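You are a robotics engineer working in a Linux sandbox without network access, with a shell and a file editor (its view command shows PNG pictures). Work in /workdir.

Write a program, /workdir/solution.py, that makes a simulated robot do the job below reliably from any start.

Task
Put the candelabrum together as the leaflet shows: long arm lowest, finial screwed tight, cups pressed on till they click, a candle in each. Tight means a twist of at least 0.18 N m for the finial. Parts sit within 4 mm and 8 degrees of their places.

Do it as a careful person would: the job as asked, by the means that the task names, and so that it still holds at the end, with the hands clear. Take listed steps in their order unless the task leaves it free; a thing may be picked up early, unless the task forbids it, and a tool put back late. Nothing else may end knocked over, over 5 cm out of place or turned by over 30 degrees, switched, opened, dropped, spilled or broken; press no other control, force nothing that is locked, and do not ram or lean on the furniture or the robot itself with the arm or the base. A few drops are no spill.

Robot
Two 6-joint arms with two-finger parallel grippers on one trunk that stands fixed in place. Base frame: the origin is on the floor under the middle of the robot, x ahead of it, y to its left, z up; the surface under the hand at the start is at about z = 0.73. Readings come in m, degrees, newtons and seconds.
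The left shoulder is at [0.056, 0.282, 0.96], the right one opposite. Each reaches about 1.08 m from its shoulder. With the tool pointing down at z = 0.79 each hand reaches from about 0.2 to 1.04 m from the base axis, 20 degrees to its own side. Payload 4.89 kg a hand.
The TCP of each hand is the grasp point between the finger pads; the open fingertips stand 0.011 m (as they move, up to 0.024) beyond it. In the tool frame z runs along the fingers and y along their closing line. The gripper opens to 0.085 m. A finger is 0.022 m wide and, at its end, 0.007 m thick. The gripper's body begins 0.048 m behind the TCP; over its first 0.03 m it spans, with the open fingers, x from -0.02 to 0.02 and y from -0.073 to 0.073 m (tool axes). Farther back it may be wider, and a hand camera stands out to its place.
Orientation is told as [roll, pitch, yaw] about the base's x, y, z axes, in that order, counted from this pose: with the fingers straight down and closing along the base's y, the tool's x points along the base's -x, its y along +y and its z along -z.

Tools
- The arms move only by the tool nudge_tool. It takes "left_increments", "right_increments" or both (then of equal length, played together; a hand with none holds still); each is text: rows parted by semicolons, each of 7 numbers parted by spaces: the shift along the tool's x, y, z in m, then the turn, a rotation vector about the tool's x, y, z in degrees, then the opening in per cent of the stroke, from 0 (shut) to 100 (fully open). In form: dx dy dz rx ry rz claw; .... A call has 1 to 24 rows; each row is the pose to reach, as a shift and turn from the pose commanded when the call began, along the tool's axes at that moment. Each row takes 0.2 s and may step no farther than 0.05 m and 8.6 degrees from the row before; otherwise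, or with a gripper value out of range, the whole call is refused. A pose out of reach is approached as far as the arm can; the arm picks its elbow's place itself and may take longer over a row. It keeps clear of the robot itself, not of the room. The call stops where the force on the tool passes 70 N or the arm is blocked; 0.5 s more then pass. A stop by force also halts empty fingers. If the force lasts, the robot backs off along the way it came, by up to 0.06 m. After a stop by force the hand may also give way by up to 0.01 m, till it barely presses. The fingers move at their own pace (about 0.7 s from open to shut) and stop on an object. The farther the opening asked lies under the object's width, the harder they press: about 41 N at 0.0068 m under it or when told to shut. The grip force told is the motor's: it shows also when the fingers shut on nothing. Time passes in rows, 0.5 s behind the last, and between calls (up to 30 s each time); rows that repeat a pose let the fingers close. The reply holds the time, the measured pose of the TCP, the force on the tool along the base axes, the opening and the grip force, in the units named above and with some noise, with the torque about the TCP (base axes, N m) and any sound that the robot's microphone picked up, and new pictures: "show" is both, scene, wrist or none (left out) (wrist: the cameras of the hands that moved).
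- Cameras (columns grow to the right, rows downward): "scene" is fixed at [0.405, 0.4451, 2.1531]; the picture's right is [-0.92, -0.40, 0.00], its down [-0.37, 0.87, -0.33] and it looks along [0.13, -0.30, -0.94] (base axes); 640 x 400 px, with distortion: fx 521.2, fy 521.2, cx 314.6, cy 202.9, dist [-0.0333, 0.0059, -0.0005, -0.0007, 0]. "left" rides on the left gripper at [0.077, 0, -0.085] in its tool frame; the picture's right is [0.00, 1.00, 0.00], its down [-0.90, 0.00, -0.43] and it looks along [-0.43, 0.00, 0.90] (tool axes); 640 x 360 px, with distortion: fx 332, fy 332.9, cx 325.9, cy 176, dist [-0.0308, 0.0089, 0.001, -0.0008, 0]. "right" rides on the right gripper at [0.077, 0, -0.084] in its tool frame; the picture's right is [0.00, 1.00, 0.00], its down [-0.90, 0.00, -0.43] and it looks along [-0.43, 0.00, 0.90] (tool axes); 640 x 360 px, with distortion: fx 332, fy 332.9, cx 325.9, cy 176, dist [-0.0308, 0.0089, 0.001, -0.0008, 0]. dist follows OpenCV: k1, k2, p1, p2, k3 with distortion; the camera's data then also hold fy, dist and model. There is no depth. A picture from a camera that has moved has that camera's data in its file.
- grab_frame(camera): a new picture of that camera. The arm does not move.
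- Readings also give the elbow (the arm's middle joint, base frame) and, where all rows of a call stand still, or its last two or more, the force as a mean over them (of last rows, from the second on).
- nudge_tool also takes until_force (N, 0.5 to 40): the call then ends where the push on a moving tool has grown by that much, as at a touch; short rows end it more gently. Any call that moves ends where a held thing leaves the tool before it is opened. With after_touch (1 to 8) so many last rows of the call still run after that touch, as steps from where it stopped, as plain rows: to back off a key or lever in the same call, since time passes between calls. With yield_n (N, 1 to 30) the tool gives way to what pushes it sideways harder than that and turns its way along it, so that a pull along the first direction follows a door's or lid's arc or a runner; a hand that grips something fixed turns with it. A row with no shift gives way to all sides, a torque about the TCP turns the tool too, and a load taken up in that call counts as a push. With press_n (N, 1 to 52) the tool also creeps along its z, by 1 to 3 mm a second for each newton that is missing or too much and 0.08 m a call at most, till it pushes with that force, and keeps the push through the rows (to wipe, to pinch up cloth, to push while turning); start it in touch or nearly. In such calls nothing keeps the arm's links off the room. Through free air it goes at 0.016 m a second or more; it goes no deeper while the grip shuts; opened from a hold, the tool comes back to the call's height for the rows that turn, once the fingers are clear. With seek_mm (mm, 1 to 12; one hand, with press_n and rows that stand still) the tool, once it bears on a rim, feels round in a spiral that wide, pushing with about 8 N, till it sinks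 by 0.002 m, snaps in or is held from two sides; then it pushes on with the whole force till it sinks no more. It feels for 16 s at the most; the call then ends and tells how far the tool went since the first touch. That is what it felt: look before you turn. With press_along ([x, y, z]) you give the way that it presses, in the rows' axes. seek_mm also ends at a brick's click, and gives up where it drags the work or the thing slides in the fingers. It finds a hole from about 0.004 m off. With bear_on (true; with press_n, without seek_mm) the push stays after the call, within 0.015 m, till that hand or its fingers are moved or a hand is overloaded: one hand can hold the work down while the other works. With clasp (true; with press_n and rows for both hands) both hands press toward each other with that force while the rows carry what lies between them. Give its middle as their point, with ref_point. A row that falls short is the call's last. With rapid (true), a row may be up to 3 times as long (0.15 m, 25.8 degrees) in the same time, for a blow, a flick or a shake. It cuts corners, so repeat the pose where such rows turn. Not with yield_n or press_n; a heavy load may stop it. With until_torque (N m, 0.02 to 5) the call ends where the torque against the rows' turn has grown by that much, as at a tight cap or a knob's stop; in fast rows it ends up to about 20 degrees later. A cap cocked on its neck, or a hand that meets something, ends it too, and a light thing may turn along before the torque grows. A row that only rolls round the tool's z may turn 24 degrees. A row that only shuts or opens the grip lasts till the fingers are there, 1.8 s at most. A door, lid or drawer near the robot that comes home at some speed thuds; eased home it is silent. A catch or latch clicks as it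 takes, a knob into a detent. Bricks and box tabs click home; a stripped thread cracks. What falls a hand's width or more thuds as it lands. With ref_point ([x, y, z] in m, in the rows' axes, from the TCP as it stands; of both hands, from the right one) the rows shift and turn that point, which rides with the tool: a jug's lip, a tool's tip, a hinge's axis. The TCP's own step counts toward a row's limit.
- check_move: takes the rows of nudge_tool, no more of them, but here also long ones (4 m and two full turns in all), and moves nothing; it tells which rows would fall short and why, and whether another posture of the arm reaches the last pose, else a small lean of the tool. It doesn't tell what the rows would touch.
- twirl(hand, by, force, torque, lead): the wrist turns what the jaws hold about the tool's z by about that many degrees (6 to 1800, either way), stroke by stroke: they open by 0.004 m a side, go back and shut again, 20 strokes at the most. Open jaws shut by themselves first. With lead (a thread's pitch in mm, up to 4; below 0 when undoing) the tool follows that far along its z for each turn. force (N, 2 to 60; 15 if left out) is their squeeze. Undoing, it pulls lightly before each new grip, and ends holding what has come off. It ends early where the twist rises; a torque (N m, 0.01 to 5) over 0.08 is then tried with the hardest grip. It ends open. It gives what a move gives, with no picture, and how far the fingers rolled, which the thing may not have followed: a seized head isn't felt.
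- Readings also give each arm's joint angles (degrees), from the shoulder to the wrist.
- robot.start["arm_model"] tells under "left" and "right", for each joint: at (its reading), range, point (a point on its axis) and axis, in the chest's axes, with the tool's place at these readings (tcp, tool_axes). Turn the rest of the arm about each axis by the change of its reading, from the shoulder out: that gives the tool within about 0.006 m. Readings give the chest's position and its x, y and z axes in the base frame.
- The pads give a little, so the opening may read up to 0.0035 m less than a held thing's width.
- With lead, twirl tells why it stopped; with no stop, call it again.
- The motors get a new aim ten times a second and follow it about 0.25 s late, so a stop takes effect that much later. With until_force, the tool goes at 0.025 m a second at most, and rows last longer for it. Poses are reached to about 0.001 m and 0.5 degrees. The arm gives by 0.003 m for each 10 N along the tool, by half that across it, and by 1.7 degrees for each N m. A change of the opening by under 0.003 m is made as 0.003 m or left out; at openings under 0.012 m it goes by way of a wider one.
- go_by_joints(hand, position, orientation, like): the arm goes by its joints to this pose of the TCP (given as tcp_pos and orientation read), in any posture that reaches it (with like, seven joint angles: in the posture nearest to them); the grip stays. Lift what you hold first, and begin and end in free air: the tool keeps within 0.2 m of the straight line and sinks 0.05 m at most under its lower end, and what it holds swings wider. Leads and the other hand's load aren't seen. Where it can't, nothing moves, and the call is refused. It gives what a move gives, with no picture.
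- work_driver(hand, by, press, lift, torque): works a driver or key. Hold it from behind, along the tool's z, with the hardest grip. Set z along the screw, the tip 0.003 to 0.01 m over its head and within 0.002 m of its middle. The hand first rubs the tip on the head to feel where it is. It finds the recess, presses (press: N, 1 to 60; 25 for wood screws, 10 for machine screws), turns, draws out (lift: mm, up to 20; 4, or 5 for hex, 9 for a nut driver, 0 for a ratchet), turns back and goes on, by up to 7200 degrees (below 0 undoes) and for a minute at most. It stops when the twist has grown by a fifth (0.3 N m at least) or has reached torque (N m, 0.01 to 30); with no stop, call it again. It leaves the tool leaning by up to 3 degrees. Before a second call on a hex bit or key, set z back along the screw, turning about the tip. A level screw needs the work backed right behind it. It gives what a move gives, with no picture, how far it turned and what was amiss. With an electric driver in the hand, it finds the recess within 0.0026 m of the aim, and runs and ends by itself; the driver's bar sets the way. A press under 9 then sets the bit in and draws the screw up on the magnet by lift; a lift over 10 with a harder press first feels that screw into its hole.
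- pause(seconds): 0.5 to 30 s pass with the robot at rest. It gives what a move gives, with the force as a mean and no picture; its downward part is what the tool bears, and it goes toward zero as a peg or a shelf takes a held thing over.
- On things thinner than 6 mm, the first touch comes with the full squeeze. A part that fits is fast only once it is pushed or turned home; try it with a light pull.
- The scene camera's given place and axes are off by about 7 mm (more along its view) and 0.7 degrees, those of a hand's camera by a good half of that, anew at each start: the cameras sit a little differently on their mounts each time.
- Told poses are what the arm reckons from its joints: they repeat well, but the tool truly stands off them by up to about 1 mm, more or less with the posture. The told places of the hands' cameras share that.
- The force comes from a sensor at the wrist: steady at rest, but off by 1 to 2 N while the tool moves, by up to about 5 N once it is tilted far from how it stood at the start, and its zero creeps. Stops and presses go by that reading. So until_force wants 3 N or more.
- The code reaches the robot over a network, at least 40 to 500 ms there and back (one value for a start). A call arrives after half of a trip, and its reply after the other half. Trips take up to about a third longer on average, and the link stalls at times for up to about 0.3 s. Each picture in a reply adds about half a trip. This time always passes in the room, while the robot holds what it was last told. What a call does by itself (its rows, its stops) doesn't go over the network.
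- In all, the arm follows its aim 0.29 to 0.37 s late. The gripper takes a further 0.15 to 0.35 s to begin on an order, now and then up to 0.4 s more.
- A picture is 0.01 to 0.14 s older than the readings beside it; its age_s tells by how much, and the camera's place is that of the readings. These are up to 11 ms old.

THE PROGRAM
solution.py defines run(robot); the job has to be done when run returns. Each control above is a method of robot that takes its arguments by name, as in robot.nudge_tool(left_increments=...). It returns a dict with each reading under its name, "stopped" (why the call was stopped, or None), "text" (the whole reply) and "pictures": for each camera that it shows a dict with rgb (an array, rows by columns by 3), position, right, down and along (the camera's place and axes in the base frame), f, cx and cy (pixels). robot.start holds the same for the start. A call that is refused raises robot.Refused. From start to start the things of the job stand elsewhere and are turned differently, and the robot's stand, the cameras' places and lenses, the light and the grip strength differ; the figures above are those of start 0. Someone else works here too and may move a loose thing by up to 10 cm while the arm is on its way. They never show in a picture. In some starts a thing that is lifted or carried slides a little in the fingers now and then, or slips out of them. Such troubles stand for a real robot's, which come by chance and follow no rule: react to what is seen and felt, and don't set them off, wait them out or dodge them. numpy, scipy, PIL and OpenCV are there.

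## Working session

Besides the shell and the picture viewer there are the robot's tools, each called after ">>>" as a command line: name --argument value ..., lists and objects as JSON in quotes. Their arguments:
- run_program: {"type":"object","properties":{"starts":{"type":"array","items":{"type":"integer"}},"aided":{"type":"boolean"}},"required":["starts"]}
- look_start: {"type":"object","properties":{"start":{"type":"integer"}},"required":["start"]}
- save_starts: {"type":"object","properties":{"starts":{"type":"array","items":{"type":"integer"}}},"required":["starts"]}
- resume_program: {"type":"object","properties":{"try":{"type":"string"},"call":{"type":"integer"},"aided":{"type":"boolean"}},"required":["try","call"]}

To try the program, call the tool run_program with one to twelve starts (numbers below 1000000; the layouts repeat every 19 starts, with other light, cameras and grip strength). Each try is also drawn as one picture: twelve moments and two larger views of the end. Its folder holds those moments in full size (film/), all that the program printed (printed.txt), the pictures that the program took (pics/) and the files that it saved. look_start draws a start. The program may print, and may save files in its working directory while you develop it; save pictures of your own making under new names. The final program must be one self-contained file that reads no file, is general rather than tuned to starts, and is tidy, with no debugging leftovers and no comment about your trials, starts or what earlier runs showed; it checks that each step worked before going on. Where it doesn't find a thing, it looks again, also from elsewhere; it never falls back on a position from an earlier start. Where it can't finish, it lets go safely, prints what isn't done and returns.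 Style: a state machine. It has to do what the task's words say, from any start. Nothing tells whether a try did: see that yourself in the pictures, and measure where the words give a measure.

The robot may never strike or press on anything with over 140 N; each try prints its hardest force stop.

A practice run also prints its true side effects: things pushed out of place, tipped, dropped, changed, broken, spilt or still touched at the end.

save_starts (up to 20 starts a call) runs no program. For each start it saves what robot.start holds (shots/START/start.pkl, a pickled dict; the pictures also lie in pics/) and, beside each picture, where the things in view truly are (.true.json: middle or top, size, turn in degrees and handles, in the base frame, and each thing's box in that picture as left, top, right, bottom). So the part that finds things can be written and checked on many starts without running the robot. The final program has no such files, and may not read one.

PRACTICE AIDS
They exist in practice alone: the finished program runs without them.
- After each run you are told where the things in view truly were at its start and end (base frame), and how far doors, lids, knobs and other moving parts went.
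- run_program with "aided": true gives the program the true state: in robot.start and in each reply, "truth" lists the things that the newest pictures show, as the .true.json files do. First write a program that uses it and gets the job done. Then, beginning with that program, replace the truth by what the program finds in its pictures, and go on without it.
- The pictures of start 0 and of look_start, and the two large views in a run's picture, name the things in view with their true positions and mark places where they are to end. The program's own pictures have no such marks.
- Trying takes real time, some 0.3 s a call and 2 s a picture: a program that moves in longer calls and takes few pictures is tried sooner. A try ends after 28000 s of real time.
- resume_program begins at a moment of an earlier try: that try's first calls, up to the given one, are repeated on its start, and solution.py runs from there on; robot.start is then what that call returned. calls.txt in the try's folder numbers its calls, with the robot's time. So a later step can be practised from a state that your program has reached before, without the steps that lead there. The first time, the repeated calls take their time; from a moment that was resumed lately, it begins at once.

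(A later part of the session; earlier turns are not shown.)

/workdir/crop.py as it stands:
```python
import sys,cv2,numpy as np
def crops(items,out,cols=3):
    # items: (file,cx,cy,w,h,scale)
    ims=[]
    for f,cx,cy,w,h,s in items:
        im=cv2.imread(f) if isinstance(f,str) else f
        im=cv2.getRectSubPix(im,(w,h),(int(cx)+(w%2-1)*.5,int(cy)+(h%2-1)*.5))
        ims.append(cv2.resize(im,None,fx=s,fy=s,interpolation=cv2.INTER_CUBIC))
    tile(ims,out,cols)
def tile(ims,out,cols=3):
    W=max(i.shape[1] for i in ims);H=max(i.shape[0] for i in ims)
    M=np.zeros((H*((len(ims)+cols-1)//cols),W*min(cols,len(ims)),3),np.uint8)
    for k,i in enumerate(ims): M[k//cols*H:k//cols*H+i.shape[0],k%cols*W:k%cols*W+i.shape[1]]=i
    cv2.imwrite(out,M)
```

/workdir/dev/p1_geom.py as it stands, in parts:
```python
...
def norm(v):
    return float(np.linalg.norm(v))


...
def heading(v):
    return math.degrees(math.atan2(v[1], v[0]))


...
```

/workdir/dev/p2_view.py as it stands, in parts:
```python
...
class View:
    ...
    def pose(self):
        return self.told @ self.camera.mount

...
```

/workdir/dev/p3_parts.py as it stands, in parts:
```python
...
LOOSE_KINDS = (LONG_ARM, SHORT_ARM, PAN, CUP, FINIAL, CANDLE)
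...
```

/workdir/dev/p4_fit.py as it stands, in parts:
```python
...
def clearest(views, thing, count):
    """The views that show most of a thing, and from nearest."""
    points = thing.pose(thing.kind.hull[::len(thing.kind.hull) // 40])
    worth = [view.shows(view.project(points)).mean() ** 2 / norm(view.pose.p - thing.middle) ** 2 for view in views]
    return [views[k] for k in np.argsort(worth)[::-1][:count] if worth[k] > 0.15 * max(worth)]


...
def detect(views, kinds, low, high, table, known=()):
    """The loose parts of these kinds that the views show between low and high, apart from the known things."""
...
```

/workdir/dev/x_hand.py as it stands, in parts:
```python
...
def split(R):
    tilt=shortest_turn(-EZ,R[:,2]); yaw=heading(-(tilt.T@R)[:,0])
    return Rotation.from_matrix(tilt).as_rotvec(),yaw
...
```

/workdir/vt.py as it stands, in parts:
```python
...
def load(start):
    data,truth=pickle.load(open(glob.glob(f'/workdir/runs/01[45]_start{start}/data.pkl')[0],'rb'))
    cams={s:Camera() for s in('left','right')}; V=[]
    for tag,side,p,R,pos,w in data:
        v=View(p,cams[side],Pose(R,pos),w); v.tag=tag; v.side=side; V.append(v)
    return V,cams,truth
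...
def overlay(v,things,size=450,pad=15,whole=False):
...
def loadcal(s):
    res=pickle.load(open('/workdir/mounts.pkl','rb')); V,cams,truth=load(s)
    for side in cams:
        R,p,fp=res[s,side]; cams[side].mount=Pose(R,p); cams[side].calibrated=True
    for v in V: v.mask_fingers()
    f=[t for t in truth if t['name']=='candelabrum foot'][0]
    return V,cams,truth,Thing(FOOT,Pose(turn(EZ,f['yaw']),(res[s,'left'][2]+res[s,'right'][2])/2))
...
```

```bash
cd /workdir && cat > t11.py <<'E'
from vt import *
V,cams,truth,foot=loadcal(108)
sv=[v for v in V if v.tag=='survey']
c=np.array([0.672,-0.347,0.752])
found,cand=detect(sv,LOOSE_KINDS,c[:2]-.09,c[:2]+.09,0.73,[foot])
for t in cand:
    if norm(t.middle-c)<0.03: print(t.kind.name,'%.2f %.2f'%(t.guess,t.score),t.middle,'tilt %.0f head %.0f'%(t.tilt,heading(t.pose.z)))
print([u for u in truth if norm(u['centre']-c)<0.06])
t=min(found,key=lambda t:norm(t.middle-c))
tile([overlay(v,[t],300,pad=30) for v in clearest(sv,t,4)],'v/a.png',4)
E
python3 t11.py
```

```text
drip pan 0.28 0.27 [ 0.682 -0.349  0.745] tilt 4 head -64
cup 0.39 0.58 [ 0.671 -0.347  0.754] tilt 93 head -80
cup 0.36 0.39 [ 0.671 -0.35   0.752] tilt 92 head 75
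cup 0.52 0.50 [ 0.673 -0.352  0.75 ] tilt 75 head -85
cup 0.44 0.33 [ 0.674 -0.356  0.747] tilt 67 head 86
cup 0.37 0.39 [ 0.672 -0.354  0.752] tilt 173 head 51
finial 0.45 0.47 [ 0.673 -0.355  0.761] tilt 2 head 111
finial 0.49 0.47 [ 0.67  -0.347  0.75 ] tilt 90 head 107
finial 0.37 0.30 [ 0.669 -0.352  0.751] tilt 92 head -107
finial 0.50 0.41 [ 0.67  -0.345  0.751] tilt 111 head 103
finial 0.46 0.34 [ 0.675 -0.363  0.748] tilt 114 head -75
finial 0.40 0.39 [ 0.68  -0.348  0.747] tilt 113 head 43
[{'name': 'candle cup', 'centre': [0.672, -0.347, 0.752], 'size': [0.029, 0.028, 0.036], 'yaw': 9.0, 'tilt': 90, 'foot_top_z': [0.738, 0.766]}]
```

View /workdir/v/a.png

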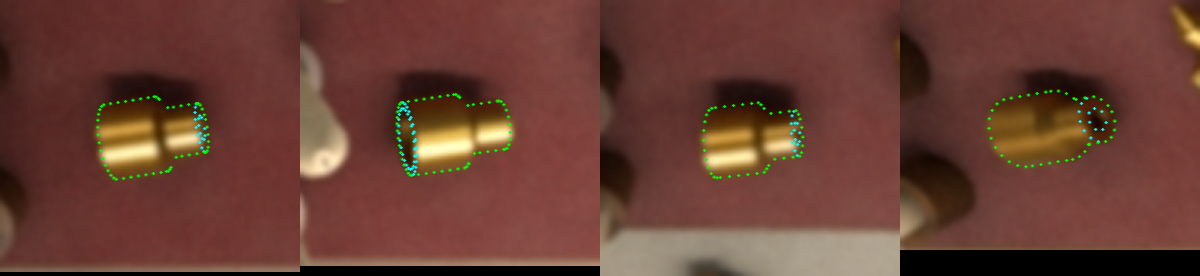

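```bash
cd /workdir && cat dev/e5.py; cut -c1-420 runs/009*/printed.txt | tail -22; echo ----; cut -c1-260 runs/011*/printed.txt | grep -v "candle cup\|foot" | sed -n 1,26p; python3 - <<'E'
import glob,json
seen=set()
for f in sorted(glob.glob('/workdir/shots/*/pics/*scene*.true.json')):
    d=json.load(open(f)); d=d if isinstance(d,list) else d.get('things') or list(d.values())[0]
    print(f.split('/')[3],[(t['name'][:6],t['tilt'],t['foot_top_z']) for t in d if 'arm' in t['name'] and t['tilt']>1],[t['centre'][:2] for t in d if 'foot' in t['name']])
E
```

```text
def run(robot):
    L,R=H(robot,'left'),H(robot,'right')
    for i in range(4):
        o=R.call('twirl',hand='right',by=720,lead=1.5,torque=0.25); R.show('tw'); print({k:v for k,v in o.items() if not k.startswith(('left','right','chest','text','pict','truth'))})
        q=R.snap(f'tw{i}'); truth(q,'finial'); truth(q,'candelabrum foot')
        if 'tight' in o['text'] or o['stopped']: break
   >> twirl ['fingers rolled: 720.0', 'strokes: 6']
tw t 259.0 [649.5 -60.  859.4] [-0.4, 0.8, 0.1] F [-0.8, 0.3, 0.8] T [-0.05, -0.11, 0.0] w 0.042 0.1 j [20.3, 35.4, 0.0, 85.8, 120.4, 90.1, 20.1]
{'stopped': None, 'clock': 259.0, 'fingers rolled': 720.0, 'strokes': 6}
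   truth finial [0.65, -0.061, 0.853] 90.0 0
   truth candelabrum foot [0.65, -0.061, 0.785] -105.0 0
   >> twirl ['fingers rolled: 720.0', 'strokes: 6']
tw t 315.1 [649.9 -60.  856.6] [-0.9, 1.1, 0.7] F [-0.8, 0.5, 0.6] T [-0.09, -0.11, 0.0] w 0.042 0.0 j [20.4, 35.9, 0.0, 85.3, 119.9, 90.5, 19.7]
{'stopped': None, 'clock': 315.1, 'fingers rolled': 720.0, 'strokes': 6}
   truth finial [0.65, -0.061, 0.851] 90.0 0
   truth candelabrum foot [0.65, -0.061, 0.785] -105.0 0
   >> twirl ['fingers rolled: 720.0', 'strokes: 6']
tw t 369.6 [650.1 -59.5 853.1] [-1.7, 1.7, 0.7] F [-1.0, 0.3, 0.9] T [-0.07, -0.14, 0.0] w 0.042 0.0 j [20.6, 36.5, 0.0, 84.6, 119.0, 91.0, 19.9]
{'stopped': None, 'clock': 369.6, 'fingers rolled': 720.0, 'strokes': 6}
   truth finial [0.65, -0.061, 0.848] 90.0 0
   truth candelabrum foot [0.65, -0.061, 0.785] -105.0 0
   >> twirl ['fingers rolled: 21.0', 'strokes: 2', 'stopped: the twist at the wrist rose to the torque asked for']
tw t 385.7 [650.2 -59.7 852.8] [-1.5, 0.7, -23.8] F [-1.4, 0.1, 0.5] T [-0.05, -0.2, 0.0] w 0.042 0.1 j [20.4, 36.3, 0.0, 85.2, 119.9, 90.6, 44.2]
{'stopped': 'the twist at the wrist rose to the torque asked for', 'clock': 385.7, 'fingers rolled': 21.0, 'strokes': 2}
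   truth finial [0.65, -0.061, 0.848] 83.0 0
   truth candelabrum foot [0.65, -0.061, 0.785] -105.0 0
----
  fine [ 0.5    0.8   -0.339] [-0.001  0.2    0.3  ]
  fine [-0.8    0.1   -0.439] [ 0.   0.2 -0.1]
  grip 0.0 -> 0.0284 43.9
cup t 519.2 [ 569.8 -560.9  769.9] [0.0, 0.1, 0.1] F [-0.5, 0.7, 0.5] T [-0.11, -0.02, -0.01] w 0.0284 43.9 j [-30.1, 27.2, 0.0, 119.1, 146.2, 90.0, -30.3]
   >> nudge_tool ["stopped in row 10 (right hand): the force on the tool changed by as much as was asked; the commanded pose now lies on the row's line, as far along as the tool got"]
touch t 531.9 [ 623.  -162.2  877.1] [0.2, 0.0, -14.8] F [-0.3, 1.0, 1.7] T [-0.14, -0.06, 0.0] w 0.0284 43.6 j [12.0, 25.5, 0.0, 99.5, 125.0, 89.8, 26.9]
dz 0.001439201036601001
0 dz 1.3 [ 623.  -162.2  877. ] [0.2, 0.0, -14.8] [-0.47, 0.76, 3.68] [-0.15, -0.02, 0.01]
1 dz 1.2 [ 623.2 -162.2  876.9] [0.2, 0.0, -14.8] [-0.78, 0.64, 5.82] [-0.21, -0.03, 0.0]
2 dz 1.2 [ 623.2 -162.2  876.9] [0.1, 0.0, -14.8] [-1.49, 0.32, 8.16] [-0.18, 0.03, 0.0]
3 dz 1.1 [ 623.2 -162.2  876.8] [0.1, 0.0, -14.8] [-2.03, 0.06, 10.37] [-0.15, 0.04, 0.01]
4 dz 1.0 [ 623.3 -162.2  876.7] [0.1, 0.0, -14.8] [-2.51, -0.11, 12.56] [-0.21, 0.07, 0.01]
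5 dz 0.9 [ 623.1 -162.3  876.6] [0.2, -0.2, -14.8] [-0.6, 0.13, 14.44] [-0.14, 0.01, 0.0]
6 dz 0.9 [ 623.3 -162.2  876.6] [0.2, 0.0, -14.8] [-2.79, -0.17, 14.84] [-0.17, 0.07, 0.0]
7 dz 1.0 [ 623.2 -162.1  876.7] [0.2, 0.0, -14.8] [-3.4, -0.56, 16.93] [-0.14, 0.09, 0.01]
8 dz 0.8 [ 623.  -162.4  876.5] [0.2, -0.3, -14.8] [-1.63, -0.98, 18.52] [-0.2, 0.01, 0.0]
   >> nudge_tool ['heard: snap']
9 dz -0.3 [ 623.3 -162.6  875.4] [0.2, -0.1, -14.8] [-4.77, -0.91, 19.72] [-0.19, 0.07, 0.01]
10 dz -0.4 [ 623.3 -162.8  875.3] [0.2, -0.1, -14.7] [-4.85, -1.43, 21.48] [-0.08, 0.02, 0.03]
11 dz -0.3 [ 623.4 -162.4  875.4] [0.1, -0.2, -14.8] [-5.13, -2.92, 24.1] [-0.16, 0.01, 0.03]
12 dz -0.5 [ 623.4 -162.9  875.2] [0.2, -0.2, -14.8] [-5.66, -3.33, 26.17] [-0.16, 0.03, 0.03]
13 dz -0.6 [ 623.5 -162.8  875.1] [0.2, -0.3, -14.8] [-6.35, -4.05, 28.09] [-0.12, 0.0, 0.03]
0 [] [[0.763, 0.026]]
1 [('short ', 9, [0.724, 0.805])] [[0.571, -0.087]]
10 [] [[0.541, -0.075]]
11 [] [[0.806, 0.001]]
12 [] [[0.731, -0.057]]
13 [] [[0.709, -0.129]]
14 [('long a', 15, [0.723, 0.791])] [[0.768, -0.108]]
15 [] [[0.576, 0.047]]
16 [] [[0.775, 0.071]]
17 [('short ', 10, [0.724, 0.806])] [[0.601, -0.103]]
18 [] [[0.689, -0.104]]
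2 [] [[0.599, -0.046]]
3 [] [[0.65, -0.061]]
4 [('long a', 16, [0.727, 0.788])] [[0.677, -0.063]]
5 [('long a', 3, [0.726, 0.783])] [[0.756, -0.06]]
6 [] [[0.66, -0.038]]
7 [] [[0.535, 0.098]]
8 [] [[0.714, -0.079]]
9 [] [[0.624, 0.008]]
```

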